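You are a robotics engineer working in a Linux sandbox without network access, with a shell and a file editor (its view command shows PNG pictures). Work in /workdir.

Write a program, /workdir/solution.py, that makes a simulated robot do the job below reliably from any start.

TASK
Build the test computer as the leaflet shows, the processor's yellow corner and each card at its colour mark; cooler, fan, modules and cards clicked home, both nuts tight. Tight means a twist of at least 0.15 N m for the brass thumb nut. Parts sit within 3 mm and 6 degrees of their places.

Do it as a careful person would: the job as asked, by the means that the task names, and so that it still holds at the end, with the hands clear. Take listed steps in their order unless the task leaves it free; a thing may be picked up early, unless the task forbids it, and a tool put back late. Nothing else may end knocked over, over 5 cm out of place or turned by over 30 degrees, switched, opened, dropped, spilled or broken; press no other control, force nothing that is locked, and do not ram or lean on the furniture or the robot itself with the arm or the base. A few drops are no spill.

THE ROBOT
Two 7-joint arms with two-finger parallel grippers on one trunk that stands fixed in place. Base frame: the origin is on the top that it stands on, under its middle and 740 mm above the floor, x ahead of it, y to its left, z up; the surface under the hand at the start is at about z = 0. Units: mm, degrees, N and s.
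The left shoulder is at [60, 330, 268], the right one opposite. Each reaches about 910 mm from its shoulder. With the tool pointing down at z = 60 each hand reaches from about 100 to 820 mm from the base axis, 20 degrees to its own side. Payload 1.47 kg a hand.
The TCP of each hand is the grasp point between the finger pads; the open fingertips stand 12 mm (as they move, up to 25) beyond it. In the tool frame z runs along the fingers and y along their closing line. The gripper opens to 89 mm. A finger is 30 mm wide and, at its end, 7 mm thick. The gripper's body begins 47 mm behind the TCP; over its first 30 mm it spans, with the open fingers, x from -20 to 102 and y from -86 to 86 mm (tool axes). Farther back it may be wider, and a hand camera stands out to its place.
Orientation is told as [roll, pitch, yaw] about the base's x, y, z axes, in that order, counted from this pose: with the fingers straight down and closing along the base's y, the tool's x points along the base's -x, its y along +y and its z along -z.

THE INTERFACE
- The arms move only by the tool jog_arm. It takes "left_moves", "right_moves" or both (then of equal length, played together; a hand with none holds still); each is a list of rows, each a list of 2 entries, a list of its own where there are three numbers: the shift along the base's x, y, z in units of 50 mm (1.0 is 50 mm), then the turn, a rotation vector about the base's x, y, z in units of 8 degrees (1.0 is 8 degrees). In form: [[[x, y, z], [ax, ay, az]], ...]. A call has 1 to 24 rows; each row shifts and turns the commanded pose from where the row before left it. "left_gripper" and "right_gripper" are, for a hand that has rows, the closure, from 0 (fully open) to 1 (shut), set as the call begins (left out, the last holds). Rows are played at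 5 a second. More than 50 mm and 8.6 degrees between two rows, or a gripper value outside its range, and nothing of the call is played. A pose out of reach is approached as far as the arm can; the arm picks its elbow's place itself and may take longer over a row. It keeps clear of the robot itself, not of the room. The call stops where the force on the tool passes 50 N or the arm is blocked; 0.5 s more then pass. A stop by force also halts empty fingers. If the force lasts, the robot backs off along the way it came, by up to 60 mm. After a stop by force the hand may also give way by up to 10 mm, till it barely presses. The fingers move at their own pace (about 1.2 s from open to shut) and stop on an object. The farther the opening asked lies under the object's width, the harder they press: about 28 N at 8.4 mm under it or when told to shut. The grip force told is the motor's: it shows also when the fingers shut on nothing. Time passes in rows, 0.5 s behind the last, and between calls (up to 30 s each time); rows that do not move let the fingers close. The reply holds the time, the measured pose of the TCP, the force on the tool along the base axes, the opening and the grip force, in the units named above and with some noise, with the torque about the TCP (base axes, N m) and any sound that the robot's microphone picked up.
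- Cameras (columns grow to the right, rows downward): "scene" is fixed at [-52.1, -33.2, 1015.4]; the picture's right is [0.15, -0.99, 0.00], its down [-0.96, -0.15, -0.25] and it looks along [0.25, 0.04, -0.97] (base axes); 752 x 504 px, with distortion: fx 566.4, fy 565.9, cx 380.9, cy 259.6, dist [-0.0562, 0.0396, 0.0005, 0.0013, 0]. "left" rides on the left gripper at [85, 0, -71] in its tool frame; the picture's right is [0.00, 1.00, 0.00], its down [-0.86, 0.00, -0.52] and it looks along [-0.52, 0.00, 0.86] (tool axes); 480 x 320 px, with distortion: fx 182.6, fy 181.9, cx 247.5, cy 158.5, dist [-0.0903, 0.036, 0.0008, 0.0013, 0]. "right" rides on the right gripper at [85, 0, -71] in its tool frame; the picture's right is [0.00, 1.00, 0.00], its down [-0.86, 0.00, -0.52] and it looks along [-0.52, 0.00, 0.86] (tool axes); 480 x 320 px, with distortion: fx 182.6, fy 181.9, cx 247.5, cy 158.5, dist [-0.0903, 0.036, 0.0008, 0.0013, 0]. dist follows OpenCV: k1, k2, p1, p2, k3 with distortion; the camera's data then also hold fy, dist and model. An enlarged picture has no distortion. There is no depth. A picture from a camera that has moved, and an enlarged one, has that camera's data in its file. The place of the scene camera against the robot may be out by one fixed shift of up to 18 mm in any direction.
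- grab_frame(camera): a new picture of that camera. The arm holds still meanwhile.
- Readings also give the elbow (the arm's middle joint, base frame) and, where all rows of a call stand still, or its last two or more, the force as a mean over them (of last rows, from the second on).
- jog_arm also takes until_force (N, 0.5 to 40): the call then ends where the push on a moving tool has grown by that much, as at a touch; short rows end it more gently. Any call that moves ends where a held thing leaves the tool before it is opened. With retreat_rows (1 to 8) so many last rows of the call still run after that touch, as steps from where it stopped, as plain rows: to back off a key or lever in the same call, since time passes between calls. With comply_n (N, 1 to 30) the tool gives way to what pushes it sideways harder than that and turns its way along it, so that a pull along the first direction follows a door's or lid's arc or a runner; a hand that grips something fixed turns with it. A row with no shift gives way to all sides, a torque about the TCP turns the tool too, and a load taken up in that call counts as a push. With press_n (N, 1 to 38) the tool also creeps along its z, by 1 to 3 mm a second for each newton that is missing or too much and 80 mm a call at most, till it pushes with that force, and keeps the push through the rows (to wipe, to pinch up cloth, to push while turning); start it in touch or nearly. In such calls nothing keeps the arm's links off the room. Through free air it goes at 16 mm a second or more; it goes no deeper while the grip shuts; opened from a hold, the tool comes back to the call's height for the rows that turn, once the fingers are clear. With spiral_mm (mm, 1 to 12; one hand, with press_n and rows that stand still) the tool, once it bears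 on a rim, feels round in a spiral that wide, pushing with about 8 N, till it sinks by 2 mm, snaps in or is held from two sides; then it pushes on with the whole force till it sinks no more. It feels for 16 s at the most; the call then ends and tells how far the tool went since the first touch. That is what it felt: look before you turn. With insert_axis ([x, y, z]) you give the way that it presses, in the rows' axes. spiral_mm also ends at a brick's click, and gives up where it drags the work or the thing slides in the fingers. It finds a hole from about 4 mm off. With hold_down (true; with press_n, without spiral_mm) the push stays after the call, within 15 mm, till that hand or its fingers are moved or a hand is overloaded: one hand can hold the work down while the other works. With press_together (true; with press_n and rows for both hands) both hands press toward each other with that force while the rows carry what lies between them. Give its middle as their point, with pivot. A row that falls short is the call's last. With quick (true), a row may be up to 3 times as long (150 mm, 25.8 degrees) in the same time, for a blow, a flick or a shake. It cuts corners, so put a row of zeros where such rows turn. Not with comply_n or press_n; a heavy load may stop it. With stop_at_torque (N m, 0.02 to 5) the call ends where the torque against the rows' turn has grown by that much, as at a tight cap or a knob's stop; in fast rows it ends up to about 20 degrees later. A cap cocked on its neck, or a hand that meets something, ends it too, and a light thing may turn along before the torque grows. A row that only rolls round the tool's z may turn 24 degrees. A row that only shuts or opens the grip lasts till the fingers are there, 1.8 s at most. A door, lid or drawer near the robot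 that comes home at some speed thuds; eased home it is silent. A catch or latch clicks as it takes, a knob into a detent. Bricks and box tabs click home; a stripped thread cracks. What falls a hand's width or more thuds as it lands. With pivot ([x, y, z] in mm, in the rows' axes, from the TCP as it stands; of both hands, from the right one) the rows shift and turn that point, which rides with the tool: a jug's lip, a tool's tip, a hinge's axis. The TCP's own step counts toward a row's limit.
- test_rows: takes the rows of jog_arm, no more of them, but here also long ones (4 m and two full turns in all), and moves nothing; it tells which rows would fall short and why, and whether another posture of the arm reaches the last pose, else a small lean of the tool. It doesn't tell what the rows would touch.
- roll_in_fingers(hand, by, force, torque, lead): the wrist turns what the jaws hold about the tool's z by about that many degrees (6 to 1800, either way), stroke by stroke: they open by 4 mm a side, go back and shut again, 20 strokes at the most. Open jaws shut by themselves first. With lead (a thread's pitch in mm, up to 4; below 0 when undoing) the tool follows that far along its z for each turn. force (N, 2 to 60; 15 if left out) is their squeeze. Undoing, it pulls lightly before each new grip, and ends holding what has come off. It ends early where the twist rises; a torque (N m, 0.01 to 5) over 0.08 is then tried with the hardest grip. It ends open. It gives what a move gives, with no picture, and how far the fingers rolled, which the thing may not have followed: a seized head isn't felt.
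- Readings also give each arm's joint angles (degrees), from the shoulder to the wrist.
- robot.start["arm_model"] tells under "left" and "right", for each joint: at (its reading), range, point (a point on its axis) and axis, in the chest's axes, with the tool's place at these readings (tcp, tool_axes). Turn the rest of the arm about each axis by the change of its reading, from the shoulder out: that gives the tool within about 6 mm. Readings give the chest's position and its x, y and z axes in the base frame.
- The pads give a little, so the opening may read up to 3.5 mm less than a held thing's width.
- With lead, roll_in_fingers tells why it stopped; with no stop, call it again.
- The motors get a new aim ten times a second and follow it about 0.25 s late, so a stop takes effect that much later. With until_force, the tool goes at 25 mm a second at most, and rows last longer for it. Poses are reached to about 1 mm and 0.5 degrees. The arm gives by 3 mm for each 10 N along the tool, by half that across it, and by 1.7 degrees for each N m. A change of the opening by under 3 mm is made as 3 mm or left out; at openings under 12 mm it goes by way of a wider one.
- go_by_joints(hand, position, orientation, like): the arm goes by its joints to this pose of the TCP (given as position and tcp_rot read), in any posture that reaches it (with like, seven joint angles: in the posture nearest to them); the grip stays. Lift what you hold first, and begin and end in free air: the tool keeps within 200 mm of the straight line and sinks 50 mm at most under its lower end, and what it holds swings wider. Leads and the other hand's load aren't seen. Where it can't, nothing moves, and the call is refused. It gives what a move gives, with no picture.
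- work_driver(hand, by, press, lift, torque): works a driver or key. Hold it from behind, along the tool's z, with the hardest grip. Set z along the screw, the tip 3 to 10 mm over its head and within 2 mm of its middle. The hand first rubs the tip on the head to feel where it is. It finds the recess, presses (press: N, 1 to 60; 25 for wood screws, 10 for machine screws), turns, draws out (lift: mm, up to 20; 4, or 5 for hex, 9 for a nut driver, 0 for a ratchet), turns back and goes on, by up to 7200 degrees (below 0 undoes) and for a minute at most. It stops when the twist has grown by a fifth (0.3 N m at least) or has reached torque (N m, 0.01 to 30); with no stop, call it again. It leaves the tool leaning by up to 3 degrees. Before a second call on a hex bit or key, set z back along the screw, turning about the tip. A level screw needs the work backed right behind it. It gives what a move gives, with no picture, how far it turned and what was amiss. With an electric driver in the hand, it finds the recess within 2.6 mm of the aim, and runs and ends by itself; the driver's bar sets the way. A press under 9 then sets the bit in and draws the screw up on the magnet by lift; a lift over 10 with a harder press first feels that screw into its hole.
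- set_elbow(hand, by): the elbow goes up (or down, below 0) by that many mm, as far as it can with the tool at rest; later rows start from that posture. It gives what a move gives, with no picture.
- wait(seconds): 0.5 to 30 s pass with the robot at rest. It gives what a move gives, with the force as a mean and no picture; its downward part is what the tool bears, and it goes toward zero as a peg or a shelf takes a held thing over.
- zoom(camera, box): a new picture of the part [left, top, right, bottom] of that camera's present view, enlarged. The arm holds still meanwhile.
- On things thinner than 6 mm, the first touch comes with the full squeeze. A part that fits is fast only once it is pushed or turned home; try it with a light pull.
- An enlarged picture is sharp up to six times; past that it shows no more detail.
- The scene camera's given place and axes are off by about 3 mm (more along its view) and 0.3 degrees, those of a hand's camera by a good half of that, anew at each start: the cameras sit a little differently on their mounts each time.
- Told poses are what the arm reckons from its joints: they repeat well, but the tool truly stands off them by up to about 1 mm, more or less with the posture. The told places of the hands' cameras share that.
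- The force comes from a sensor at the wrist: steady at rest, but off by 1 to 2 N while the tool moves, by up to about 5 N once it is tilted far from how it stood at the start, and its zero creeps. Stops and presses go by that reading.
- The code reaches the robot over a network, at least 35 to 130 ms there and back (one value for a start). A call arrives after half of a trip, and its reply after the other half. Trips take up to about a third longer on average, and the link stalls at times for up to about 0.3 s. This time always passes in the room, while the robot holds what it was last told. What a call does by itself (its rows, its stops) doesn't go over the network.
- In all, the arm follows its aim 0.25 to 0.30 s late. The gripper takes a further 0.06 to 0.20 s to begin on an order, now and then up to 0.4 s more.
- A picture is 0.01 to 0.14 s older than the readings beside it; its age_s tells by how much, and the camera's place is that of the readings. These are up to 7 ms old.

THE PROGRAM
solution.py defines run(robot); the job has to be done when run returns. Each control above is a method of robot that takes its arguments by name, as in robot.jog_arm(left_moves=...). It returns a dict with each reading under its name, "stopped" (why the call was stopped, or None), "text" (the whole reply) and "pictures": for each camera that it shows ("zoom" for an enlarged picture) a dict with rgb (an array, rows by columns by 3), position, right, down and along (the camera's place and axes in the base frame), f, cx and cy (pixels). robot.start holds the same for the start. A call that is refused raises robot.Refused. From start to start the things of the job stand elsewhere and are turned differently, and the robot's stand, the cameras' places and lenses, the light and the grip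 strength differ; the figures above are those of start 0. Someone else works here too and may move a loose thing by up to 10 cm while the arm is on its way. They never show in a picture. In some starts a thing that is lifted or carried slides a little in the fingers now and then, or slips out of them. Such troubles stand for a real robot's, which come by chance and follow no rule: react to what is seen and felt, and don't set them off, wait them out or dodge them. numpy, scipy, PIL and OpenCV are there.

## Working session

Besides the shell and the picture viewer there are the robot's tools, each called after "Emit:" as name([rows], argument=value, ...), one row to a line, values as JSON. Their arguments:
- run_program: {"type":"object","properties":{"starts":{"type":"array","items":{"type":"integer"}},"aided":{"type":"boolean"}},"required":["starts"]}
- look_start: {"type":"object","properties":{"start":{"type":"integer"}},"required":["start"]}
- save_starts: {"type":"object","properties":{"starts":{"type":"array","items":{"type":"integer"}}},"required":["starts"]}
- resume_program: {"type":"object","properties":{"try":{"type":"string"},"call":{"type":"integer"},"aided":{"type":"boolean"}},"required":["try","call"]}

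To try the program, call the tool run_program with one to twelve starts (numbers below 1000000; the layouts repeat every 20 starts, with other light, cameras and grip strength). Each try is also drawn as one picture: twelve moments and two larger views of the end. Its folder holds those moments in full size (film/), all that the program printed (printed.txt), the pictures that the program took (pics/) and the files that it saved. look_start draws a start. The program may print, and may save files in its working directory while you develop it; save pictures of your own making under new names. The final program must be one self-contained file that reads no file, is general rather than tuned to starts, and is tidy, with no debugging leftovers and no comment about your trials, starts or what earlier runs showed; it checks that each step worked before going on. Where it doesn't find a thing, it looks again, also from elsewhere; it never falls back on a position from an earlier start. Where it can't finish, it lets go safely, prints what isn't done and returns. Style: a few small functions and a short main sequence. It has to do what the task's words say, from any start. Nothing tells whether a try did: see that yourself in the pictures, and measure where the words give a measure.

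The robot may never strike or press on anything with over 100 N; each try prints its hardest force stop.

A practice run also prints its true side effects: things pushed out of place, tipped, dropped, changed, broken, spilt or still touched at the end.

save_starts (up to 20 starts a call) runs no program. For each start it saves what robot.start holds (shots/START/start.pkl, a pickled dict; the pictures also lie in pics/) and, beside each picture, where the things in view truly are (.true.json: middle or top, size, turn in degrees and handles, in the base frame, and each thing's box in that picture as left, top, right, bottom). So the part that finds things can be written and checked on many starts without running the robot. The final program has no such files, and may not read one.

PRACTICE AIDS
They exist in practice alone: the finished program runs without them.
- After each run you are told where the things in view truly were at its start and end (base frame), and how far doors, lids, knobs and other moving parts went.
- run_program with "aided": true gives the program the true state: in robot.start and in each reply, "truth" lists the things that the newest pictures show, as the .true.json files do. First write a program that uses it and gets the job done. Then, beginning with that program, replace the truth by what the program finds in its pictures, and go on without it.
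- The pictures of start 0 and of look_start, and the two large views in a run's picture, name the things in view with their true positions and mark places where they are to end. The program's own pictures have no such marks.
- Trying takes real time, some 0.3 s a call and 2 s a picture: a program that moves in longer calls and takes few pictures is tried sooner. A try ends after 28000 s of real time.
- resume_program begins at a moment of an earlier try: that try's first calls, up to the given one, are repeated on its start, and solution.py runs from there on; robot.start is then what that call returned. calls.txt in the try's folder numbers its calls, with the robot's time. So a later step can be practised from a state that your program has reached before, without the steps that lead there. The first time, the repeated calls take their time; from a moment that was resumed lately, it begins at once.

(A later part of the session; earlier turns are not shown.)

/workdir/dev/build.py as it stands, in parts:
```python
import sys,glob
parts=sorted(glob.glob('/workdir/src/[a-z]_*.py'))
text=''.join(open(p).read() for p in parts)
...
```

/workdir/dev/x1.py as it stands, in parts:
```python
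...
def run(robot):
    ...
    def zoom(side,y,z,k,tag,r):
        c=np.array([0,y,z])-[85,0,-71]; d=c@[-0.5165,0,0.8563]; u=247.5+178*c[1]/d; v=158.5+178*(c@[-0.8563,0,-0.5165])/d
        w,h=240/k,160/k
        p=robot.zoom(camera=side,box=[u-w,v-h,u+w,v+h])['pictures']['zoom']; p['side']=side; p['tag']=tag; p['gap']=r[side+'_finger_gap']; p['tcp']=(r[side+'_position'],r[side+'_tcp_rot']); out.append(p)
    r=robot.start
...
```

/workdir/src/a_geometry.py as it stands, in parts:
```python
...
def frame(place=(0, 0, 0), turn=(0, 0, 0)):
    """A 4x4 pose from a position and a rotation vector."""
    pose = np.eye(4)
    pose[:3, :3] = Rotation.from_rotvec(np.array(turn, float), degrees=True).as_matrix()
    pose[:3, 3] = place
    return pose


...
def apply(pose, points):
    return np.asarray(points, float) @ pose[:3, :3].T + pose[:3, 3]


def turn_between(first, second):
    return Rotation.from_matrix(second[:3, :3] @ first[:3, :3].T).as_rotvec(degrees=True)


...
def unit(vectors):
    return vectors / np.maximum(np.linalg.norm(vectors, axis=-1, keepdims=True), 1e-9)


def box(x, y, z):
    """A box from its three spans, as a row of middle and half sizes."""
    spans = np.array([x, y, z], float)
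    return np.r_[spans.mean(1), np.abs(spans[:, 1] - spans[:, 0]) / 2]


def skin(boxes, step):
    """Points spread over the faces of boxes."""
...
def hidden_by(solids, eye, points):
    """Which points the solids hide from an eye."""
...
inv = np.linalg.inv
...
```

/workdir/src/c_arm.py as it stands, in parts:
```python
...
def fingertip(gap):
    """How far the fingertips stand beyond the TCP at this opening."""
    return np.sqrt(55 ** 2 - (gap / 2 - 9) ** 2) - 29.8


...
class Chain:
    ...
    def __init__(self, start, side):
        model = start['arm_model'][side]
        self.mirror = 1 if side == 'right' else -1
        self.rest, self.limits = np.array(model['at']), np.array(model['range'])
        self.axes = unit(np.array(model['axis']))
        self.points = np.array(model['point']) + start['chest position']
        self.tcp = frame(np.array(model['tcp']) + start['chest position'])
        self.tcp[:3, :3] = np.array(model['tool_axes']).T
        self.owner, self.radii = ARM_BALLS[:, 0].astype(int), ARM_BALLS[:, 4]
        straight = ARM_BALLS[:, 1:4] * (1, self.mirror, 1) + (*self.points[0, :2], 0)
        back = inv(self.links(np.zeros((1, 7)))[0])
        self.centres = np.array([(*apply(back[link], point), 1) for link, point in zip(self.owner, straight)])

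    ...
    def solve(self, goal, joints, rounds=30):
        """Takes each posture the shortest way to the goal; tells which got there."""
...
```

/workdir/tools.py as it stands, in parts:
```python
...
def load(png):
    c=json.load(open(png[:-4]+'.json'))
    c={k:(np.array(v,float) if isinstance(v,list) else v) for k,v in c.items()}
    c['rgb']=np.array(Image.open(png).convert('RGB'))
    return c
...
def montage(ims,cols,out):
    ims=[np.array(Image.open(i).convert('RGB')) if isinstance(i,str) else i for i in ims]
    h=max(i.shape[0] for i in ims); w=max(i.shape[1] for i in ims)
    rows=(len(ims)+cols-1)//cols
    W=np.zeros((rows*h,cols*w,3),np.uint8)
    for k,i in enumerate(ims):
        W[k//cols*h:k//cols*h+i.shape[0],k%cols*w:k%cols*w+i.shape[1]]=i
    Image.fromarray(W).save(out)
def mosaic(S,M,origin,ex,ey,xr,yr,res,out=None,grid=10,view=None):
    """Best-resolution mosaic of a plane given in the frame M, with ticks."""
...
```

Emit:
run_program(starts=[14,5], aided=true)

```text
start 14: the program ran to its end; ended at 9 s after 12 calls; force stops 0; side effects: none; picture: runs/011_start14/film.png
truly, at the start (base frame, mm): test computer chassis middle [330.0, 65.0, 59.0], turned -81.0 degrees; processor middle [275.0, -145.0, 22.0], turned -90.0 degrees; clamp bar middle [342.0, 291.0, 23.0], turned 9.0 degrees; processor cooler middle [347.0, -160.0, 35.0], turned -90.0 degrees; cooler fan middle [275.0, -217.0, 20.0], turned -90.0 degrees; regulator module middle [343.0, -270.0, 33.0], turned -90.0 degrees; memory module middle [220.0, -170.0, 28.0], turned -90.0 degrees; memory module middle [188.0, -170.0, 28.0], turned -90.0 degrees; video card middle [322.0, 426.0, 52.0], turned -81.0 degrees; sound card middle [329.0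, 382.0, 52.0], turned -81.0 degrees; modem card middle [336.0, 337.0, 52.0], turned -81.0 degrees; brass thumb nut middle [318.0, -309.0, 9.0], turned -171.0 degrees; brass thumb nut middle [213.0, -290.0, 18.0], turned -18.0 degrees; chip holder middle [285.0, -205.0, 14.0], turned -90.0 degrees; computer leaflet middle [580.0, 70.0, 133.0], turned -90.0 degrees; card holder middle [335.0, 360.0, 14.0], turned -81.0 degrees
truly, at the end (base frame, mm): test computer chassis middle [330.0, 65.0, 59.0], turned -81.0 degrees; processor middle [275.0, -145.0, 22.0], turned -90.0 degrees; clamp bar middle [342.0, 291.0, 23.0], turned 9.0 degrees; processor cooler middle [347.0, -160.0, 35.0], turned -90.0 degrees; cooler fan middle [275.0, -217.0, 20.0], turned -90.0 degrees; regulator module middle [343.0, -270.0, 33.0], turned -90.0 degrees; memory module middle [220.0, -170.0, 28.0], turned -90.0 degrees; memory module middle [188.0, -170.0, 28.0], turned -90.0 degrees; video card middle [322.0, 426.0, 52.0], turned -81.0 degrees; sound card middle [329.0, 382.0, 52.0], turned -81.0 degrees; modem card middle [336.0, 337.0, 52.0], turned -81.0 degrees; brass thumb nut middle [318.0, -309.0, 9.0], turned -171.0 degrees; brass thumb nut middle [213.0, -290.0, 18.0], turned -18.0 degrees; chip holder middle [285.0, -205.0, 14.0], turned -90.0 degrees; computer leaflet middle [580.0, 70.0, 133.0], turned -90.0 degrees; card holder middle [335.0, 360.0, 14.0], turned -81.0 degrees

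start 5: the program ran to its end; ended at 9 s after 12 calls; force stops 0; side effects: none; picture: runs/011_start5/film.png
truly, at the start (base frame, mm): test computer chassis middle [292.0, 73.0, 59.0], turned -88.0 degrees; processor middle [275.0, -145.0, 22.0], turned -90.0 degrees; clamp bar middle [313.0, 280.0, 23.0], turned -1.0 degrees; processor cooler middle [347.0, -160.0, 35.0], turned -90.0 degrees; cooler fan middle [275.0, -217.0, 20.0], turned -90.0 degrees; regulator module middle [343.0, -270.0, 33.0], turned -90.0 degrees; memory module middle [220.0, -170.0, 28.0], turned -90.0 degrees; memory module middle [188.0, -170.0, 28.0], turned -90.0 degrees; video card middle [315.0, 416.0, 52.0], turned -91.0 degrees; sound card middle [314.0, 371.0, 52.0], turned -91.0 degrees; modem card middle [314.0, 326.0, 52.0], turned -91.0 degrees; brass thumb nut middle [166.0, -312.0, 11.0], turned 140.0 degrees; brass thumb nut middle [253.0, -277.0, 18.0], turned 90.0 degrees; chip holder middle [285.0, -205.0, 14.0], turned -90.0 degrees; computer leaflet middle [572.0, 146.0, 133.0], turned -90.0 degrees; card holder middle [317.0, 350.0, 14.0], turned -91.0 degrees
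truly, at the end (base frame, mm): test computer chassis middle [292.0, 73.0, 59.0], turned -88.0 degrees; processor middle [275.0, -145.0, 22.0], turned -90.0 degrees; clamp bar middle [313.0, 280.0, 23.0], turned -1.0 degrees; processor cooler middle [347.0, -160.0, 35.0], turned -90.0 degrees; cooler fan middle [275.0, -217.0, 20.0], turned -90.0 degrees; regulator module middle [343.0, -270.0, 33.0], turned -90.0 degrees; memory module middle [220.0, -170.0, 28.0], turned -90.0 degrees; memory module middle [188.0, -170.0, 28.0], turned -90.0 degrees; video card middle [315.0, 416.0, 52.0], turned -91.0 degrees; sound card middle [314.0, 371.0, 52.0], turned -91.0 degrees; modem card middle [314.0, 326.0, 52.0], turned -91.0 degrees; brass thumb nut middle [166.0, -312.0, 11.0], turned 140.0 degrees; brass thumb nut middle [253.0, -277.0, 18.0], turned 90.0 degrees; chip holder middle [285.0, -205.0, 14.0], turned -90.0 degrees; computer leaflet middle [572.0, 146.0, 133.0], turned -90.0 degrees; card holder middle [317.0, 350.0, 14.0], turned -91.0 degrees
```

```bash
cd /workdir; ls runs; python3 - <<'E'
import sys; sys.path[:0]=['/workdir','/workdir/dev']
from meas import *
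P,st=pickle.load(open(glob.glob('runs/01[12]_start14/fingers.pkl')[0],'rb'))
montage([p['rgb'] for p in P],4,'v/a.png'); print([(p['gap'],p['f']) for p in P]); print({k:v for k,v in P[0].items() if k!='rgb'})
E
```

```text
002_start3
003_start14
004_start14
005_start14
006_start14
007_start14
008_start14
009_start14
010_start14
011_start14
011_start5
[(88.8, 761.8), (88.8, 765.4), (88.8, 761.8), (88.8, 765.4), (43.9, 561.2), (44.9, 561.2), (0.0, 795.1), (0.0, 795.1)]
{'position': array([285.7, 127.5, 428.4]), 'right': array([-0.,  1., -0.]), 'down': array([0.86, 0.  , 0.52]), 'along': array([ 0.52, -0.  , -0.86]), 'f': 761.8, 'cx': 589.7, 'cy': -108.7, 'age_s': 0.02, 'side': 'left', 'tag': 'open', 'gap': 88.8, 'tcp': ([371.0, 126.6, 355.7], [0.0, 0.0, 0.1])}
```

View /workdir/v/a.png

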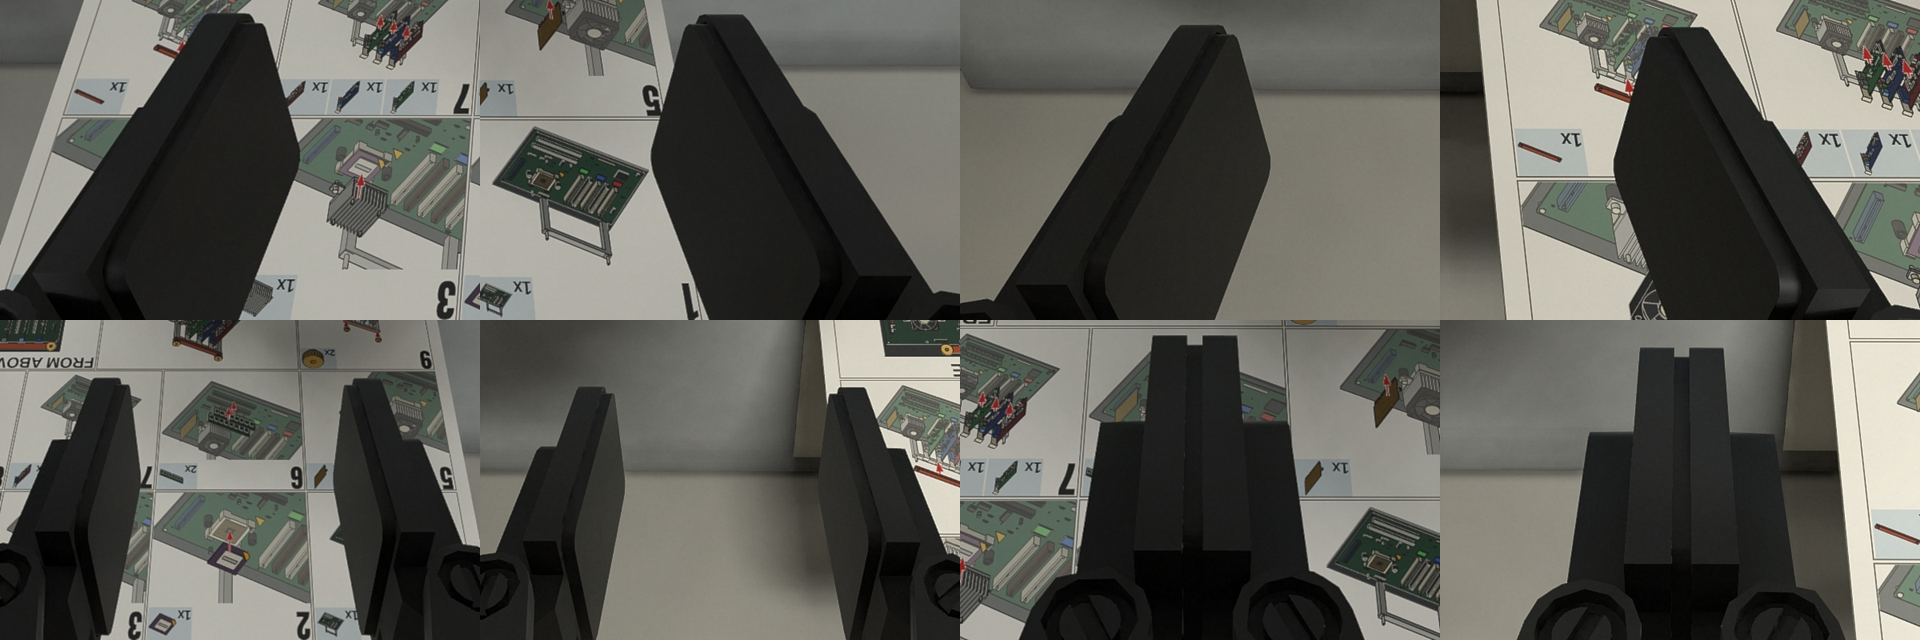

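```bash
cd /workdir; python3 - <<'E'
import sys; sys.path[:0]=['/workdir','/workdir/dev']
from meas import *
S=pickle.load(open('dev/all14b.pkl','rb'))
H=T([335,360,0],rot([0,0,-81]))
a=mosaic(S,H,[0,0,50],[1,0,0],[0,1,0],(-115,105),(-110,110),0.33,view=[8],grid=0)
b=mosaic(S,H,[0,0,50],[1,0,0],[0,1,0],(-115,105),(-110,110),0.33,view=[10],grid=0)
c=mosaic(S,H,[0,0,50],[1,0,0],[0,1,0],(-115,105),(-110,110),0.33,view=[11],grid=0)
d=mosaic(S,H,[0,0,50],[1,0,0],[0,1,0],(-115,105),(-110,110),0.33,view=[9],grid=0)
montage([a,b,c,d],2,'v/a.png')
ims=[]
for s in range(20):
    im=np.array(Image.open(glob.glob('shots/%d/pics/*scene.png'%s)[0]).convert('RGB')); ims.append(cv2.resize(im,None,fx=.42,fy=.42,interpolation=cv2.INTER_AREA))
montage(ims,5,'v/b.png')
E
```

```text
(no output)
```

View /workdir/v/a.png

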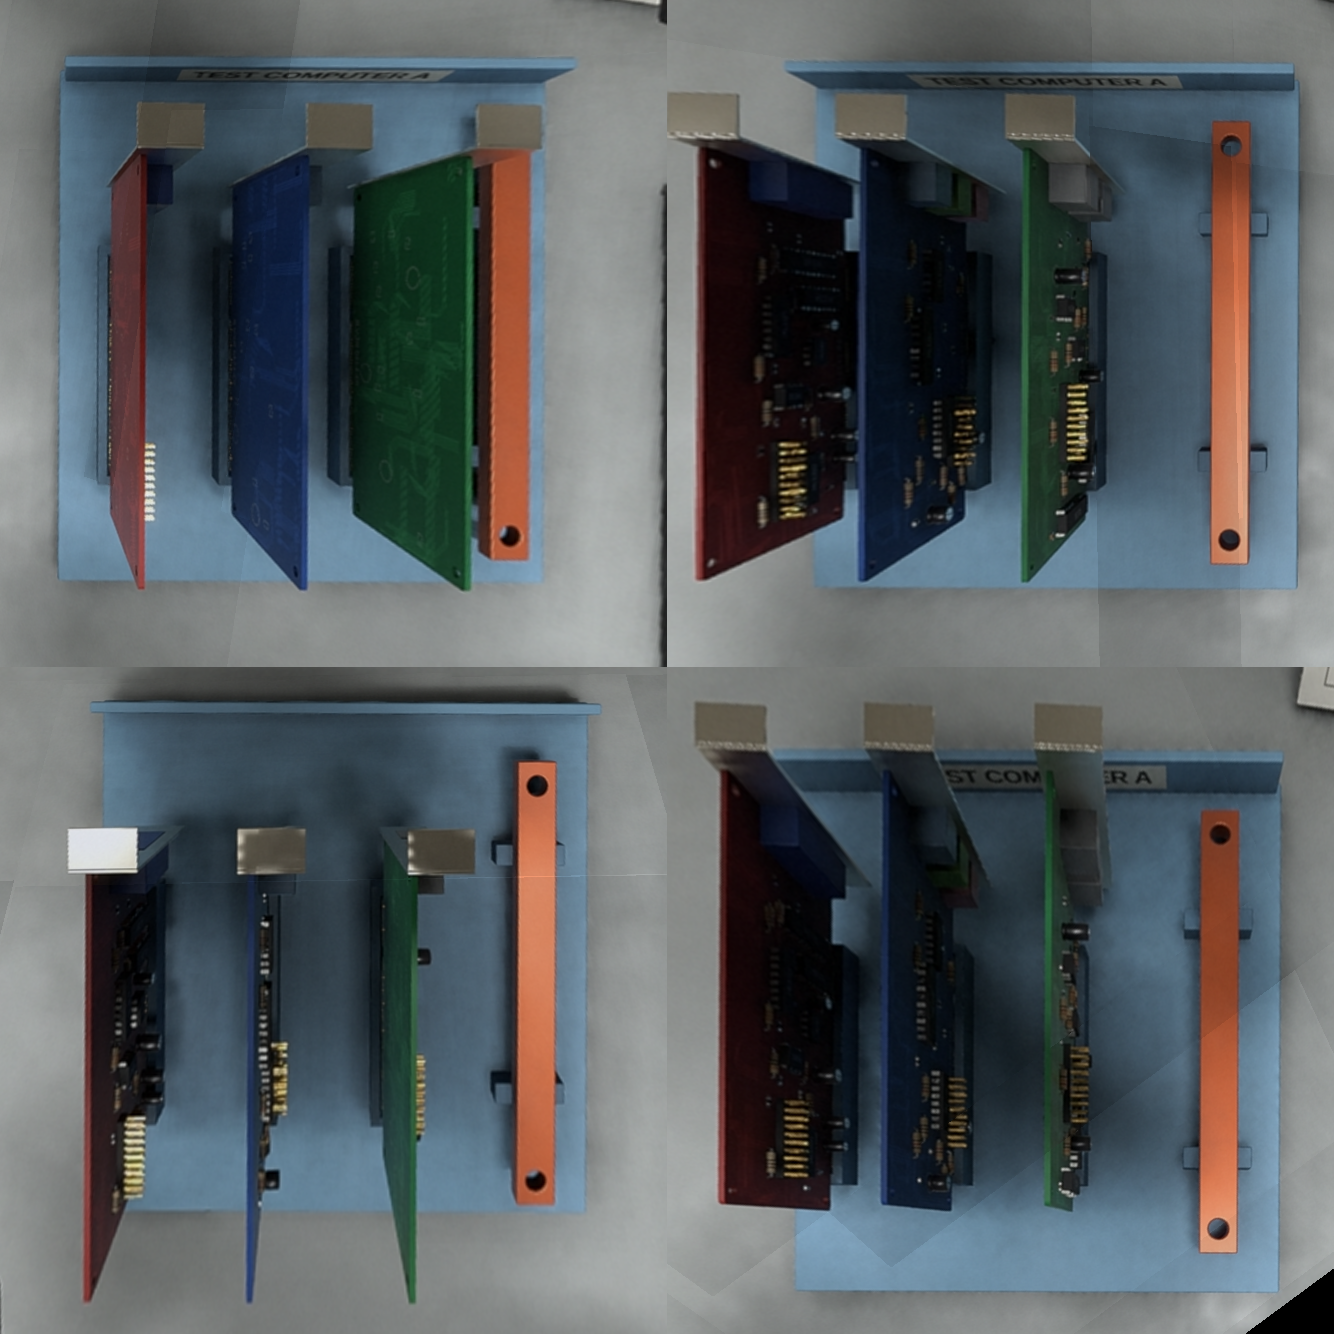

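View /workdir/v/b.png

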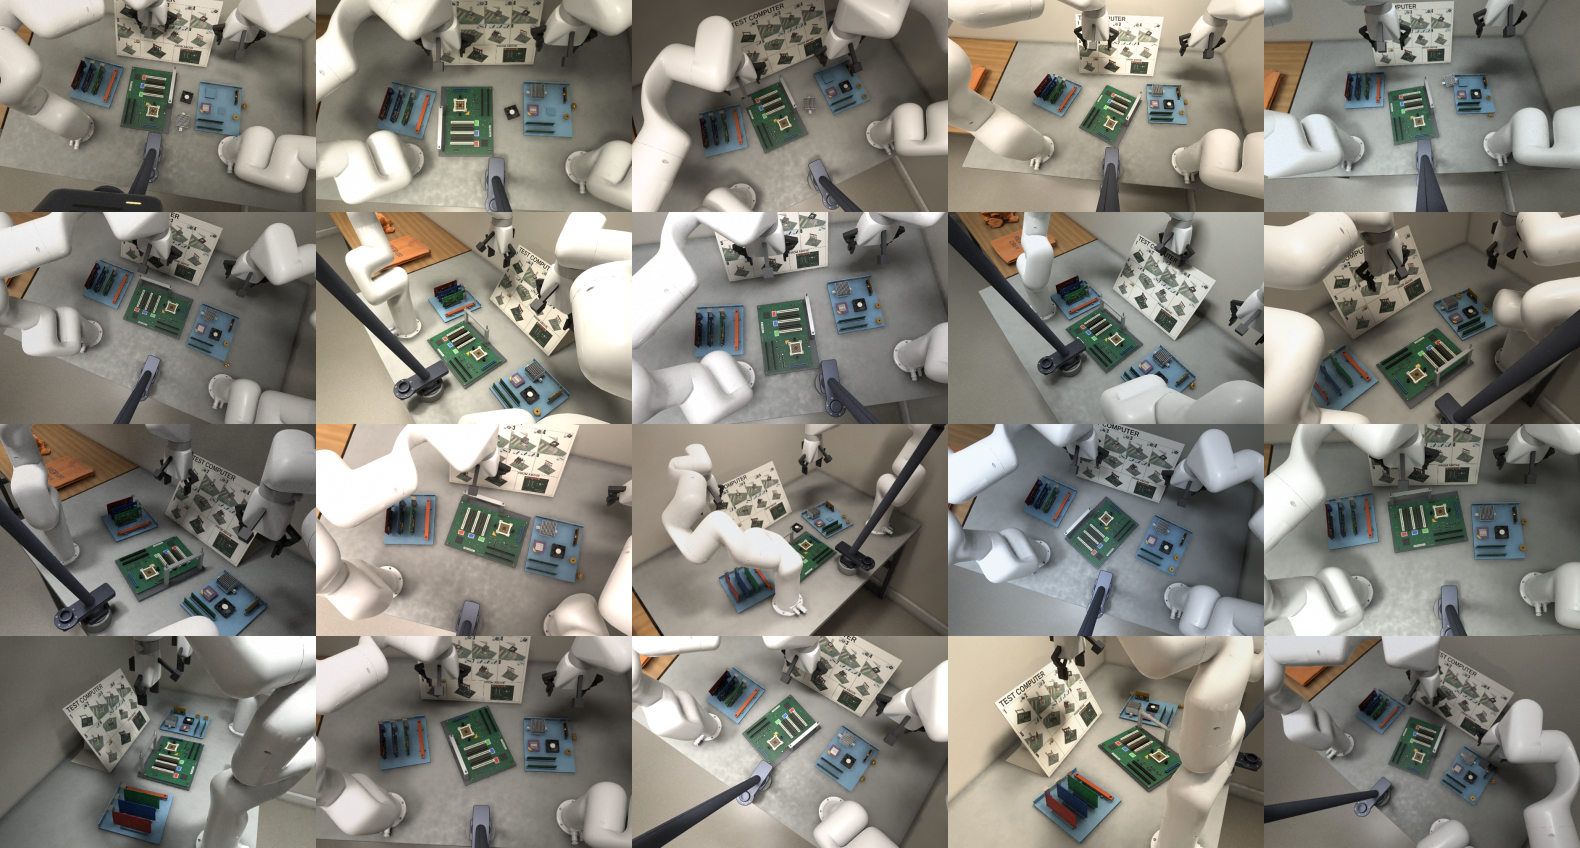

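```bash
cd /workdir; cat > src/b_shapes.py <<'E'


# ---------------------------------------------------------------- shapes

UP, NO_FACE = np.array([0., 0, 1]), np.zeros(3)


def edge(start, end, faces=(UP, NO_FACE), sign=0, pitch=3):
    """Samples of an edge: point, direction, the faces to its left and right, and +1 if the left one is brighter.

    An edge counts where just one of its two faces is turned to the camera, so one with a single face is a marking.
    """
    start, end = np.array(start, float), np.array(end, float)
    count = max(round(np.linalg.norm(end - start) / pitch), 2)
    return np.array([[*point, *unit(end - start), *faces[0], *faces[1], sign]
                     for point in np.linspace(start, end, count + 2)[1:-1]])


def rectangle(x, y, half_x, half_y):
    return np.array([(-1, -1), (1, -1), (1, 1), (-1, 1)]) * (half_x, half_y) + (x, y)


def circle(x, y, radius, sides=12):
    angles = np.arange(sides) * 2 * np.pi / sides
    return np.c_[np.cos(angles), np.sin(angles)] * radius * (1 + 4.4 / sides ** 2) + (x, y)


def marking(corners, z, sign, pitch=3):
    """The border of a flat patch that is brighter (+1) or darker (-1) than what is round it."""
    return np.concatenate([edge((*a, z), (*b, z), sign=sign, pitch=pitch)
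                           for a, b in zip(corners, np.roll(corners, -1, 0))])


def outline(corners, low, high, sign=0, pitch=3, foot=True):
    """The silhouette of an upright prism; without foot, only that of its top."""
    following = np.roll(corners, -1, 0)
    sides = np.cross(unit(np.c_[following - corners, np.zeros(len(corners))]), UP)
    edges = []
    for k, (a, b) in enumerate(zip(corners, following)):
        edges.append(edge((*a, high), (*b, high), (UP, sides[k]), sign, pitch))
        if foot:
            edges.append(edge((*a, low), (*b, low), (sides[k], -UP), sign, pitch))
            edges.append(edge((*a, low), (*a, high), (sides[k - 1], sides[k]), sign, pitch))
    return np.concatenate(edges)


def block(x, y, half_x, half_y, low, high):
    return box((x - half_x, x + half_x), (y - half_y, y + half_y), (low, high))


class Shape:
    def __init__(self, boxes, edges):
        self.boxes, self.edges = np.array(boxes), np.concatenate(edges)
        self.skin = skin(self.boxes, 8)
        self.middle = (self.skin.min(0) + self.skin.max(0)) / 2
        self.radius = np.linalg.norm(self.skin - self.middle, axis=1).max()


SOCKET, REGULATOR_SLOT = (55.8, 25.25), (121.95, 25.25)
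MEMORY_SLOTS = (69.85, -61.9), (69.85, -85.95)
CARD_SLOTS = (-95.4, 15.25), (-54.72, 15.25), (-14.05, 15.25)
POSTS = (20.3, 25.25), (91.3, 25.25)
STUDS = (-120.5, 90.9), (23.55, 90.9)
MARKS = [rectangle(x, -39.85, 11.15, 8.13) for x, _ in CARD_SLOTS]

CHASSIS = Shape(
    [block(0, 0, 142, 105, 0, 8), block(0, -10, 138, 90, 8, 15), block(*SOCKET, 22.9, 22.9, 15, 24),
     block(*REGULATOR_SLOT, 4.3, 33.7, 15, 24.2), block(-48.5, 91.2, 79.4, 6.9, 90, 96.7)]
    + [block(*slot, 55.75, 4.2, 15, 23.1) for slot in MEMORY_SLOTS]
    + [block(x, 15.25, 4.65, 44, 15, 29) for x in np.linspace(-95.4, -14.05, 5)]
    + [block(*post, 5.5, 5.5, 15, 28.2) for post in POSTS]
    + [block(*stud, half, half, 8, top) for stud in STUDS for half, top in ((7, 98.5), (3, 118))],
    [marking(mark, 14.92, 1, 4) for mark in MARKS]
    + [marking(rectangle(-45.3, -91.8, 22.1, 3.6), 14.92, 1, 5),
       marking(np.array([(19.8, -10.7), (36.2, -10.7), (19.8, 5.7)]), 14.92, 1),
       marking(rectangle(*SOCKET, 18.05, 18.05), 24, -1, 4),
       outline(rectangle(-92.5, -69.9, 13.45, 13.45), 15, 16.3, 0, 6, False),
       outline(rectangle(0, -10, 138, 90), 8, 15, 0, 10, False),
       outline(rectangle(*REGULATOR_SLOT, 4.3, 33.7), 15, 24.25, 0, 4, False),
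       outline(rectangle(-48.5, 91.2, 79.4, 6.9), 90, 96.7, 0, 6, False)]
    + [outline(rectangle(*slot, 55.75, 4.17), 15, 23.1, 0, 5, False) for slot in MEMORY_SLOTS]
    + [outline(rectangle(*slot, 4.65, 44.05), 15, 29, 1, 5, False) for slot in CARD_SLOTS])


def tray(depth, boxes):
    return Shape([block(0, 0, 95, depth, 0, 10), block(0, depth - 8, 95, 2, 10, 28)] + boxes,
                 [outline(rectangle(0, 0, 95, depth), 0, 10, 0, 6),
                  outline(rectangle(0, depth - 8, 95, 2), 10, 28, 0, 6, False)])


CHIP_HOLDER = tray(110, [block(-60, -10, 16, 16, 10, 20), block(-45, 62, 20, 20, 10, 21), block(65, 58, 4, 33, 10, 18),
                         block(-35, -64, 55, 4, 10, 18), block(-35, -96, 55, 4, 10, 18)])
CARD_HOLDER = tray(100, [block(x, -13.7, 4.5, 43, 10, 22) for x in (-76, -31, 14)])

PROCESSOR = Shape(
    [block(0, 0, 22.5, 22.5, 0, 2.8), block(0, 0, 13.65, 13.65, 2.8, 4.6)],
    [outline(np.array([(-22.5, -16.5), (-16.5, -22.5), (22.5, -22.5), (22.5, 22.5), (-22.5, 22.5)]), 0, 2.8),
     outline(rectangle(0, 0, 13.65, 13.65), 2.8, 4.6, 1, 2.5),
     edge((-7.5, -22.5, 2.8), (-22.5, -7.5, 2.8), sign=1, pitch=1.5)])
COOLER = Shape(
    [block(0, 0, 25.8, 26, 0, 5), block(0, 0, 41, 6, 0, 5)] + [block(x, 0, 0.78, 26, 5, 30) for x in range(-25, 26, 5)]
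    + [block(x, 0, 2.4, 2.4, -9, 8.3) for x in (-35.5, 35.5)]
    + [block(*pin, 1, 1, 30, 37) for pin in rectangle(0, 0, 20, 20)],
    [outline(rectangle(x, 0, 0.78, 26), 5, 30, 0, 8, False) for x in range(-25, 26, 5)]
    + [outline(rectangle(0, 0, 25.8, 26), 0, 30), outline(rectangle(0, 0, 41, 6), 0, 5)]
    + [outline(circle(x, 0, 3.5, 8), 5, 8.3, 0, 3, False) for x in (-35.5, 35.5)])
FAN = Shape(
    [block(0, 0, 25, 25, 0, 12)],
    [outline(np.array([(-22, -25), (22, -25), (25, -22), (25, 22), (22, 25), (-22, 25), (-25, 22), (-25, -22)]),
             0, 12, -1), marking(circle(0, 0, 9.55, 20), 12.2, 1)])
REGULATOR = Shape(
    [block(0, 0, 0.8, 33, -36, 0), block(0, 0, 0.8, 30, -42, -36), block(-4.5, 0, 4, 30, -34, -17)],
    [outline(rectangle(0, 0, 0.8, 33), -36, 0, 0, 2)])
MEMORY = Shape(
    [block(0, 0, 54, 0.8, -26, 0), block(0, 0, 52, 0.8, -31, -26), block(0, 0, 50, 1.8, -24, -13)],
    [outline(rectangle(0, 0, 54, 0.8), -26, 0, 0, 2)])
CARD = Shape(
    [block(0, 0, 0.8, 60, -62, 0), block(0, -5.5, 0.8, 40, -70, -62), block(5, 0, 4, 58, -60, -20),
     block(6.7, 60.7, 9, 0.5, -62, 6.5), block(6.7, 66.3, 9, 6, 5.5, 6.5)],
    [outline(rectangle(0, 0, 0.8, 60), -62, 0), marking(rectangle(6.7, 66.3, 9, 6), 6.5, 0, 2)])
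BAR = Shape(
    [block(0, 0, 81, 7, 0, 8)],
    [outline(rectangle(0, 0, 81, 7), 0, 8, 0, 4)] + [marking(circle(x, 0, 3.75, 10), 8, 0) for x in (-72, 72)])
NUT = Shape(
    [block(0, 0, 10.4, 6, 5, 15), block(0, 0, 6, 10.4, 5, 15), block(0, 0, 4, 4, 0, 5)],
    [outline(circle(0, 0, 11.8, 24), 5, 14.6), outline(circle(0, 0, 6, 12), 0, 5), marking(circle(0, 0, 3.25), 15, -1)])
E
cat > src/d_vision.py <<'E'


# ---------------------------------------------------------------- seeing

class View:
    """An enlarged picture with its camera, and the hand that hides part of it."""

    def __init__(self, picture, camera, hand):
        self.rgb = picture['rgb'].astype(np.float32)
        self.f, self.centre = picture['f'], np.array([picture['cx'], picture['cy']])
        self.camera, self.eye, self.hand = camera, camera[:3, 3], hand

    def project(self, points):
        local = (points - self.eye) @ self.camera[:3, :3]
        return local[..., :2] / np.maximum(local[..., 2:], 1) * self.f + self.centre

    def shows(self, points, solids):
        spots = self.project(points)
        shown = ((spots > 3) & (spots < np.array(self.rgb.shape[1::-1]) - 4)).all(1)
        shown[shown] = ~hidden_by(solids + self.hand, self.eye, points[shown])
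        return shown

    def edges(self, shape, pose, solids):
        """The shape's edges that show here: their points, their normals in the picture, and their signs."""
        points = apply(pose, shape.edges[:, :3])
        sight = unit(apply(inv(pose), self.eye) - shape.edges[:, :3])
        left, right = ((shape.edges[:, k:k + 3] * sight).sum(1) > 1e-6 for k in (6, 9))
        keep = (left != right) & (np.abs((shape.edges[:, 3:6] * sight).sum(1)) < 0.97)
        keep[keep] = self.shows(points[keep], solids + [(pose, shape.boxes)])
        rows, points = shape.edges[keep], points[keep]
        along = unit(self.project(points + rows[:, 3:6] @ pose[:3, :3].T * 0.1) - self.project(points))
        return rows[:, :3], along[:, ::-1] * (1, -1), rows[:, 12] * np.where(left[keep], 1, -1)

    def nearest_edges(self, spots, normals, signs, reach):
        """For each spot, how far along its normal the picture has a matching edge, and whether it has one."""
        steps = np.arange(-np.ceil(reach) - 3, np.ceil(reach) + 3.1, 0.5)
        sideways = normals[:, None, None, ::-1] * (1, -1) * np.arange(-2, 3)[:, None]
        grid = (spots[:, None, None] + normals[:, None, None] * steps[:, None, None] + sideways).astype(np.float32)
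        strips = cv2.remap(self.rgb, grid.reshape(len(spots), -1, 2), None, cv2.INTER_LINEAR,
                           borderMode=cv2.BORDER_REPLICATE).reshape(*grid.shape[:3], 3)
        slopes = 2 * gaussian_filter1d(strips, 1.5, axis=1, order=1)
        slope = slopes.mean(2)
        strength = np.linalg.norm(slope, axis=2) * (slope.sum(2) * signs[:, None] >= 0)
        ragged = np.linalg.norm(slopes.std(2), axis=2)
        peaks = (strength >= np.roll(strength, 1, 1)) & (strength > np.roll(strength, -1, 1))
        peaks &= (np.abs(steps) <= reach + 0.25) & (strength > FAINT) & (strength > 2 * ragged)
        best = (peaks * np.sqrt(strength) * np.exp(-(steps / reach) ** 2)).argmax(1).clip(1, len(steps) - 2)
        rows = np.arange(len(spots))
        before, at, after = (strength[rows, best + k] for k in (-1, 0, 1))
        return steps[best] + 0.25 * (before - after) / np.minimum(before - 2 * at + after, -1e-6), peaks[rows, best]


FAINT = 3.0


def edge_maps(rgb):
    """Four layers that tell, whatever the contrast, which way the picture's edges run and which side is brighter."""
    smooth = cv2.GaussianBlur(rgb, (0, 0), 0.7)
    gx, gy = cv2.Sobel(smooth, -1, 1, 0) / 8, cv2.Sobel(smooth, -1, 0, 1) / 8
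    xx, xy, yy = (gx * gx).sum(2), (gx * gy).sum(2), (gy * gy).sum(2)
    scale = 2 * cv2.GaussianBlur(xx + yy, (0, 0), 1.6) + FAINT ** 2
    root = np.sqrt(3 * scale)
    return np.dstack([(xx - yy) / scale, 2 * xy / scale, gx.sum(2) / root, gy.sum(2) / root])


def edge_weights(normals, signs):
    """What each of those layers should hold at edges with these normals."""
    x, y = normals.T
    return np.c_[np.c_[x * x - y * y, 2 * x * y] * (signs == 0)[:, None], normals * signs[:, None]].astype(np.float32)


def shifted(shape, pose, changes):
    """The pose after each of several changes: a shift and a turn about the shape's middle, in the shape's axes."""
    moves = np.tile(np.eye(4), (len(changes), 1, 1))
    moves[:, :3, :3] = Rotation.from_rotvec(changes[:, 3:], degrees=True).as_matrix()
    moves[:, :3, 3] = changes[:, :3] + shape.middle - moves[:, :3, :3] @ shape.middle
    return pose @ moves


def placed(poses, points):
    return points @ poses[:, :3, :3].transpose(0, 2, 1) + poses[:, None, :3, 3]


def search(shape, views, pose, doubt, solids):
    """The change of pose, about as large as the doubt, that lays the shape's edges best on the pictures' edges."""
    random = np.random.default_rng(0)
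    cues = []
    for view in views:
        points, normals, signs = view.edges(shape, pose, solids)
        some = random.permutation(len(points))[:160]
        pixels = view.f / np.linalg.norm(apply(pose, shape.middle) - view.eye)
        cues.append((view, edge_maps(view.rgb), points[some], edge_weights(normals, signs)[some], pixels))
    leaders, count = np.zeros((1, 6)), max(sum(len(cue[2]) for cue in cues), 1)
    for spread in (1, 0.45, 0.2, 0.1, 0.05):
        changes = np.r_[leaders, random.choice(leaders, 2500) + random.normal(size=(2500, 6)) * doubt * spread]
        poses, scores = shifted(shape, pose, changes), np.zeros(len(changes))
        for view, maps, points, weights, pixels in cues:
            blur = max(0.5, 0.2 * spread * doubt[:3].max() * pixels)
            u, v = np.rint(view.project(placed(poses, points))).astype(int).T
            layers = cv2.GaussianBlur(maps, (0, 0), blur)[v.clip(0, len(maps) - 1), u.clip(0, maps.shape[1] - 1)]
            scores += np.einsum('pnk,pk->n', layers, weights) * np.hypot(1, blur / 1.3) / count
        order = np.argsort(0.004 * ((changes / doubt) ** 2).sum(1) - scores)
        leaders = changes[order[:round(10 + 50 * spread)]]
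    return leaders[0]


def polish(shape, views, pose, doubt, solids, change):
    """Draws the shape's edges onto the nearest ones in the pictures; gives the pose and the share of them found."""
    for reach in (3, 2, 1.5, 1.5):
        poses = shifted(shape, pose, change + np.r_[np.zeros((1, 6)), 0.01 * np.eye(6)])
        slopes, misses, count = np.zeros((0, 6)), np.zeros(0), 0
        for view in views:
            points, normals, signs = view.edges(shape, poses[0], solids)
            if len(points):
                spots = view.project(placed(poses, points))
                miss, found = view.nearest_edges(spots[0], normals, signs, reach)
                slopes = np.r_[slopes, ((spots[1:] - spots[0]) * normals).sum(2).T[found] / 0.01]
                misses, count = np.r_[misses, miss[found]], count + len(points)
        step = np.zeros(6)
        for _ in range(5):
            weighted = slopes.T / (1 + ((misses - slopes @ step) / (0.3 * reach)) ** 2)
            step = np.linalg.solve(weighted @ slopes + np.diag(doubt ** -2.), weighted @ misses - change / doubt ** 2)
        change = change + step
    share = (np.abs(misses - slopes @ step) < 1).sum() / max(count, 25)
    return shifted(shape, pose, change[None])[0], share


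def fit(shape, views, pose, doubt, solids):
    """Where the shape is, given a guess and its doubt (shifts, then turns, in the shape's axes), and how surely."""
    doubt = np.array(doubt, float)
    starts = np.zeros(6), search(shape, views, pose, doubt, solids)
    return max((polish(shape, views, pose, doubt, solids, start) for start in starts), key=lambda found: found[1])
E
cat > dev/dv.py <<'E'
import sys,glob,pickle,time,json
sys.path[:0]=['/workdir']
exec(''.join(open(p).read() for p in sorted(glob.glob('/workdir/src/[a-z]_*.py'))))
from tools import montage
np.set_printoptions(precision=2,suppress=True,linewidth=170)
def camof(p):
    C=frame(p['position']); C[:3,:3]=np.c_[p['right'],p['down'],p['along']]; return C
def delta(A,B):
    D=inv(A)@B; return np.r_[D[:3,3],turn_between(np.eye(4),D)]
def draw(v,items,scale=2,solids=[]):
    im=cv2.resize(v.rgb.astype(np.uint8),None,fx=scale,fy=scale,interpolation=cv2.INTER_CUBIC)
    for shape,pose in items:
        P,n,s=v.edges(shape,pose,solids)
        if not len(P): continue
        u=v.project(apply(pose,P)); m,f=v.nearest_edges(u,n,s,1.5)
        for a,mm,ff in zip(u,m,f):
            cv2.circle(im,tuple(np.round((a+.5)*scale-.5).astype(int).tolist()),1,(0,255,0) if ff and abs(mm)<.5 else (255,255,0) if ff and abs(mm)<1 else (255,0,255),-1)
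    return im
E
cat > dev/t2.py <<'E'
from dv import *
from scipy.optimize import least_squares
P,st=pickle.load(open('runs/011_start14/fingers.pkl','rb'))
h0={'right':np.array([0.1,-.64,-1.16,.02,-.07,-.15]),'left':np.array([.88,.65,2.7,.13,0,-.05])}
def toolof(st,side):
    m=st['arm_model'][side]; T=frame(st[side+'_position']); T[:3,:3]=np.array(st['chest axes']).T@np.array(m['tool_axes']).T; return T
def fingers(p,gap=88.8):
    E=[]
    for s in (-1,1):
        tip=fingertip(gap); y=gap/2
        E+=[edge((16,s*(y+p[0]),tip-4),(16,s*(y+p[0]),tip-17),((1,0,0),NO_FACE),-s*0),
            edge((-11,s*y,tip+p[1]),(11,s*y,tip+p[1]),((1,0,1),NO_FACE)),
            edge((p[2],s*y,tip-5),(p[2],s*y,tip-25),((1,0,0),NO_FACE)),
            edge((15,s*(y+3),tip+p[3]),(15,s*(y+6),tip+p[3]),((1,0,0),NO_FACE),pitch=0.6)]
    return E
ims=[]
for side in ('left','right'):
    mount=inv(toolof(st,side))@camof(st['pictures'][side]); print(mount.round(4))
    for k,p in enumerate(P):
        if p['side']!=side or p['tag']==1.0: continue
        v=View(p,mount@frame(h0[side][:3],h0[side][3:]),[])
        par=np.array([7,-0.3,-15,-0.5]); out=[]
        for j in range(4):
            def miss(par,reach):
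                E=fingers(par,p['gap']); E=np.r_[E[j],E[j+4]]; ok=v.shows(E[:,:3],[]); E=E[ok]
                u=v.project(E[:,:3]); t=unit(v.project(E[:,:3]+E[:,3:6]*.1)-u); n=t[:,::-1]*(1,-1)
                m,f=v.nearest_edges(u,n,0*u[:,0],reach); p2=par.copy(); p2[j]+=.1; E2=fingers(p2,p['gap']); E2=np.r_[E2[j],E2[j+4]][ok]
                return (m/(((v.project(E2[:,:3])-u)*n).sum(1)/.1))[f]
            for reach in (6,3,2): d=miss(par,reach); par[j]+=np.median(d)
            out.append(d.std())
        print(side,p['gap'],par,np.array(out))
        ims.append(draw(v,[(Shape([block(0,0,1,1,-300,-299)],fingers(par,p['gap'])),np.eye(4))],1))
montage(ims,3,'v/a.png')
E
python3 dev/t2.py
```

```text
[[  0.    -0.86  -0.52  85.24]
 [  1.     0.    -0.     1.12]
 [  0.    -0.52   0.86 -72.77]
 [  0.     0.     0.     1.  ]]Traceback (most recent call last):
  File "/workdir/dev/t2.py", line 29, in <module>
    for reach in (6,3,2): d=miss(par,reach); par[j]+=np.median(d)
                            ~~~~^^^^^^^^^^^
  File "/workdir/dev/t2.py", line 27, in miss
    m,f=v.nearest_edges(u,n,0*u[:,0],reach); p2=par.copy(); p2[j]+=.1; E2=fingers(p2,p['gap']); E2=np.r_[E2[j],E2[j+4]][ok]
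        ~~~~~~~~~~~~~~~^^^^^^^^^^^^^^^^^^^^
  File "<string>", line 373, in nearest_edges
ValueError: cannot reshape array of size 0 into shape (0,newaxis,2)
```

View /workdir/v/a.png

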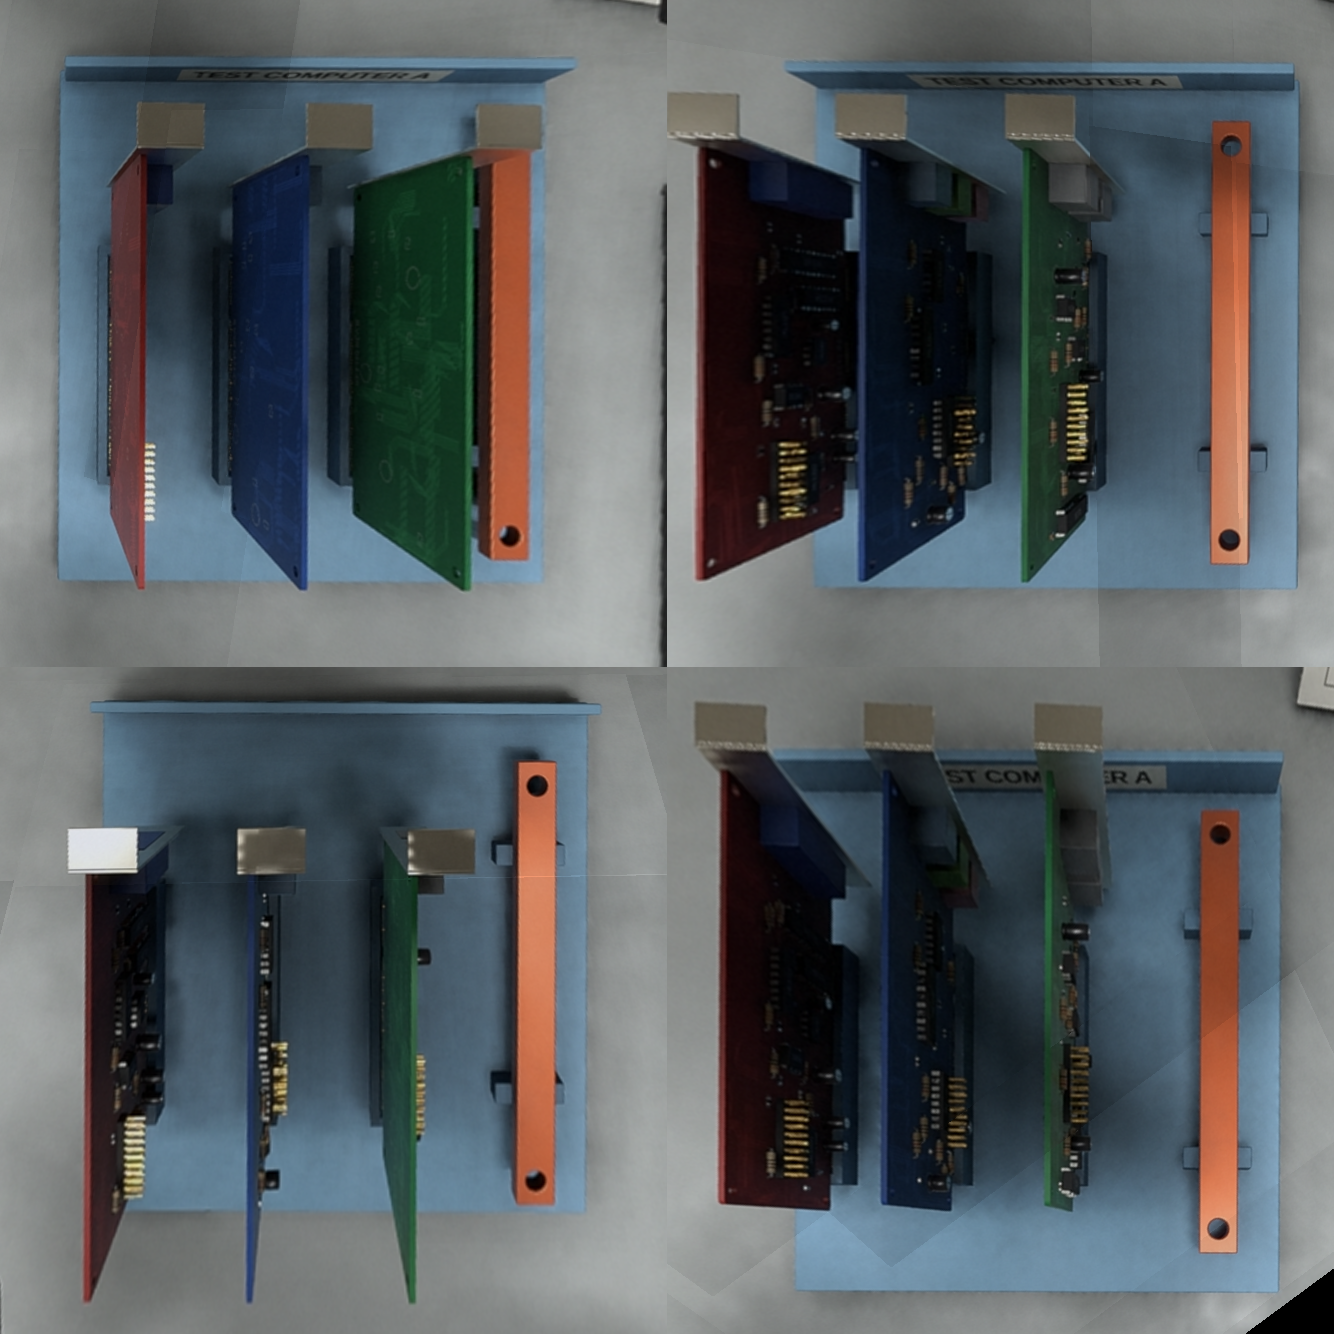

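```bash
cd /workdir; python3 - <<'E'
import re
s=open('dev/t2.py').read()
s=s.replace("for reach in (6,3,2): d=miss(par,reach); par[j]+=np.median(d)","for reach in (9,3,2):\n                d=miss(par,reach)\n                if len(d): par[j]+=np.median(d)")
open('dev/t2.py','w').write(s)
E
python3 dev/t2.py 2>&1 | grep -v Warn | tail -30
```

```text
  ret = _var(a, axis=axis, dtype=dtype, out=out, ddof=ddof,
  arrmean = um.true_divide(arrmean, div, out=arrmean,
  ret = ret.dtype.type(ret / rcount)
[[  0.    -0.86  -0.52  85.24]
 [  1.     0.    -0.     1.12]
 [  0.    -0.52   0.86 -72.77]
 [  0.     0.     0.     1.  ]]
left 88.8 [  5.67   0.25 -17.15  -0.22] [0.02 0.01 0.04 0.23]
left 88.8 [  8.08   1.05 -11.97  -1.73] [0.01 0.2  0.01 0.01]
left 43.9 [  6.99  -2.33 -19.04  -1.71] [ nan  nan 0.71 0.03]
[[  0.    -0.86  -0.52  85.46]
 [  1.     0.    -0.     0.31]
 [  0.    -0.52   0.86 -70.35]
 [  0.     0.     0.     1.  ]]
right 88.8 [  6.89  -0.84 -15.24  -1.21] [0.   0.01 0.02 0.  ]
right 88.8 [  7.87  -2.48 -12.72  -0.86] [0.01 0.03 0.02 0.01]
right 44.9 [  7.13   0.43 -14.21  -0.74] [0.4  0.04 2.09 0.1 ]
```

```bash
cd /workdir; cat > dev/t2.py <<'E'
from dv import *
def toolof(st,side):
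    m=st['arm_model'][side]; T=frame(st[side+'_position']); T[:3,:3]=np.array(st['chest axes']).T@np.array(m['tool_axes']).T; return T
h0={'right':np.array([0.1,-.64,-1.16,.02,-.07,-.15]),'left':np.array([.88,.65,2.7,.13,0,-.05])}
def fingers(gap):
    E=[]; tip=fingertip(gap); y=gap/2
    for s in (-1,1):
        F=((1,0,0),NO_FACE)
        E+=[edge((16,s*(y+7.4),tip-4),(16,s*(y+7.4),tip-17),F,s,pitch=1.5),edge((15,s*(y+3),tip-1),(15,s*(y+6),tip-1),F,0,pitch=0.6)]
        if gap>20: E+=[edge((-10,s*y,tip-1.6),(10,s*y,tip-1.6),F,pitch=2),edge((-14,s*y,tip-6),(-14,s*y,tip-22),F,pitch=2)]
    return Shape([block(0,0,1,1,-300,-299)],E)
ims=[]
for run in ('14','5'):
  P,st=pickle.load(open('runs/011_start%s/fingers.pkl'%run,'rb'))
  for side in ('left','right'):
    mount=inv(toolof(st,side))@camof(st['pictures'][side]); print(run,side,mount[:3,3])
    for tag in ('open',0.5,1.0):
        V=[View(p,mount@(frame(h0[side][:3],h0[side][3:]) if run=='14' else np.eye(4)),[]) for p in P if p['side']==side and p['tag']==tag]
        gap=[p['gap'] for p in P if p['side']==side and p['tag']==tag][0]; sh=fingers(gap); sh.middle=np.zeros(3)
        t=time.time(); F,q=fit(sh,V,np.eye(4),[2,2,2,.01,.01,.01],[]); print(tag,gap,F[:3,3],q,time.time()-t)
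        if run=='14': ims+=[draw(v,[(sh,F)],1) for v in V]
montage(ims,4,'v/a.png')
E
python3 dev/t2.py
```

```text
14 left [ 85.24   1.12 -72.77]
open 88.8 [-0.65  1.15 -0.11] 0.984375 0.11541199684143066
0.5 43.9 [-0.55  1.06 -0.03] 0.796875 0.09502887725830078
1.0 0.0 [ 0.32 -0.25  0.24] 0.6785714285714286 0.050863027572631836
14 right [ 85.46   0.31 -70.35]
open 88.8 [-0.03  0.48 -0.08] 0.890625 0.10003185272216797
0.5 44.9 [-0.4   0.45  0.65] 0.984375 0.08033919334411621
1.0 0.0 [ 0.01 -0.87  0.07] 0.6071428571428571 0.054197072982788086
5 left [ 85.61   0.1  -72.18]
open 88.7 [ 0.37 -0.17 -1.43] 0.984375 0.10380887985229492
0.5 44.3 [ 0.29 -0.24 -1.02] 0.84375 0.08830642700195312
1.0 0.0 [-0.03 -1.47 -0.74] 0.5714285714285714 0.0558927059173584
5 right [ 85.18   0.13 -70.41]
open 88.7 [ 0.72  0.93 -1.51] 0.953125 0.11132192611694336
0.5 45.0 [ 0.13  0.93 -0.51] 1.0 0.09315180778503418
1.0 0.0 [-0.21 -0.28 -0.14] 0.6071428571428571 0.05786895751953125
```

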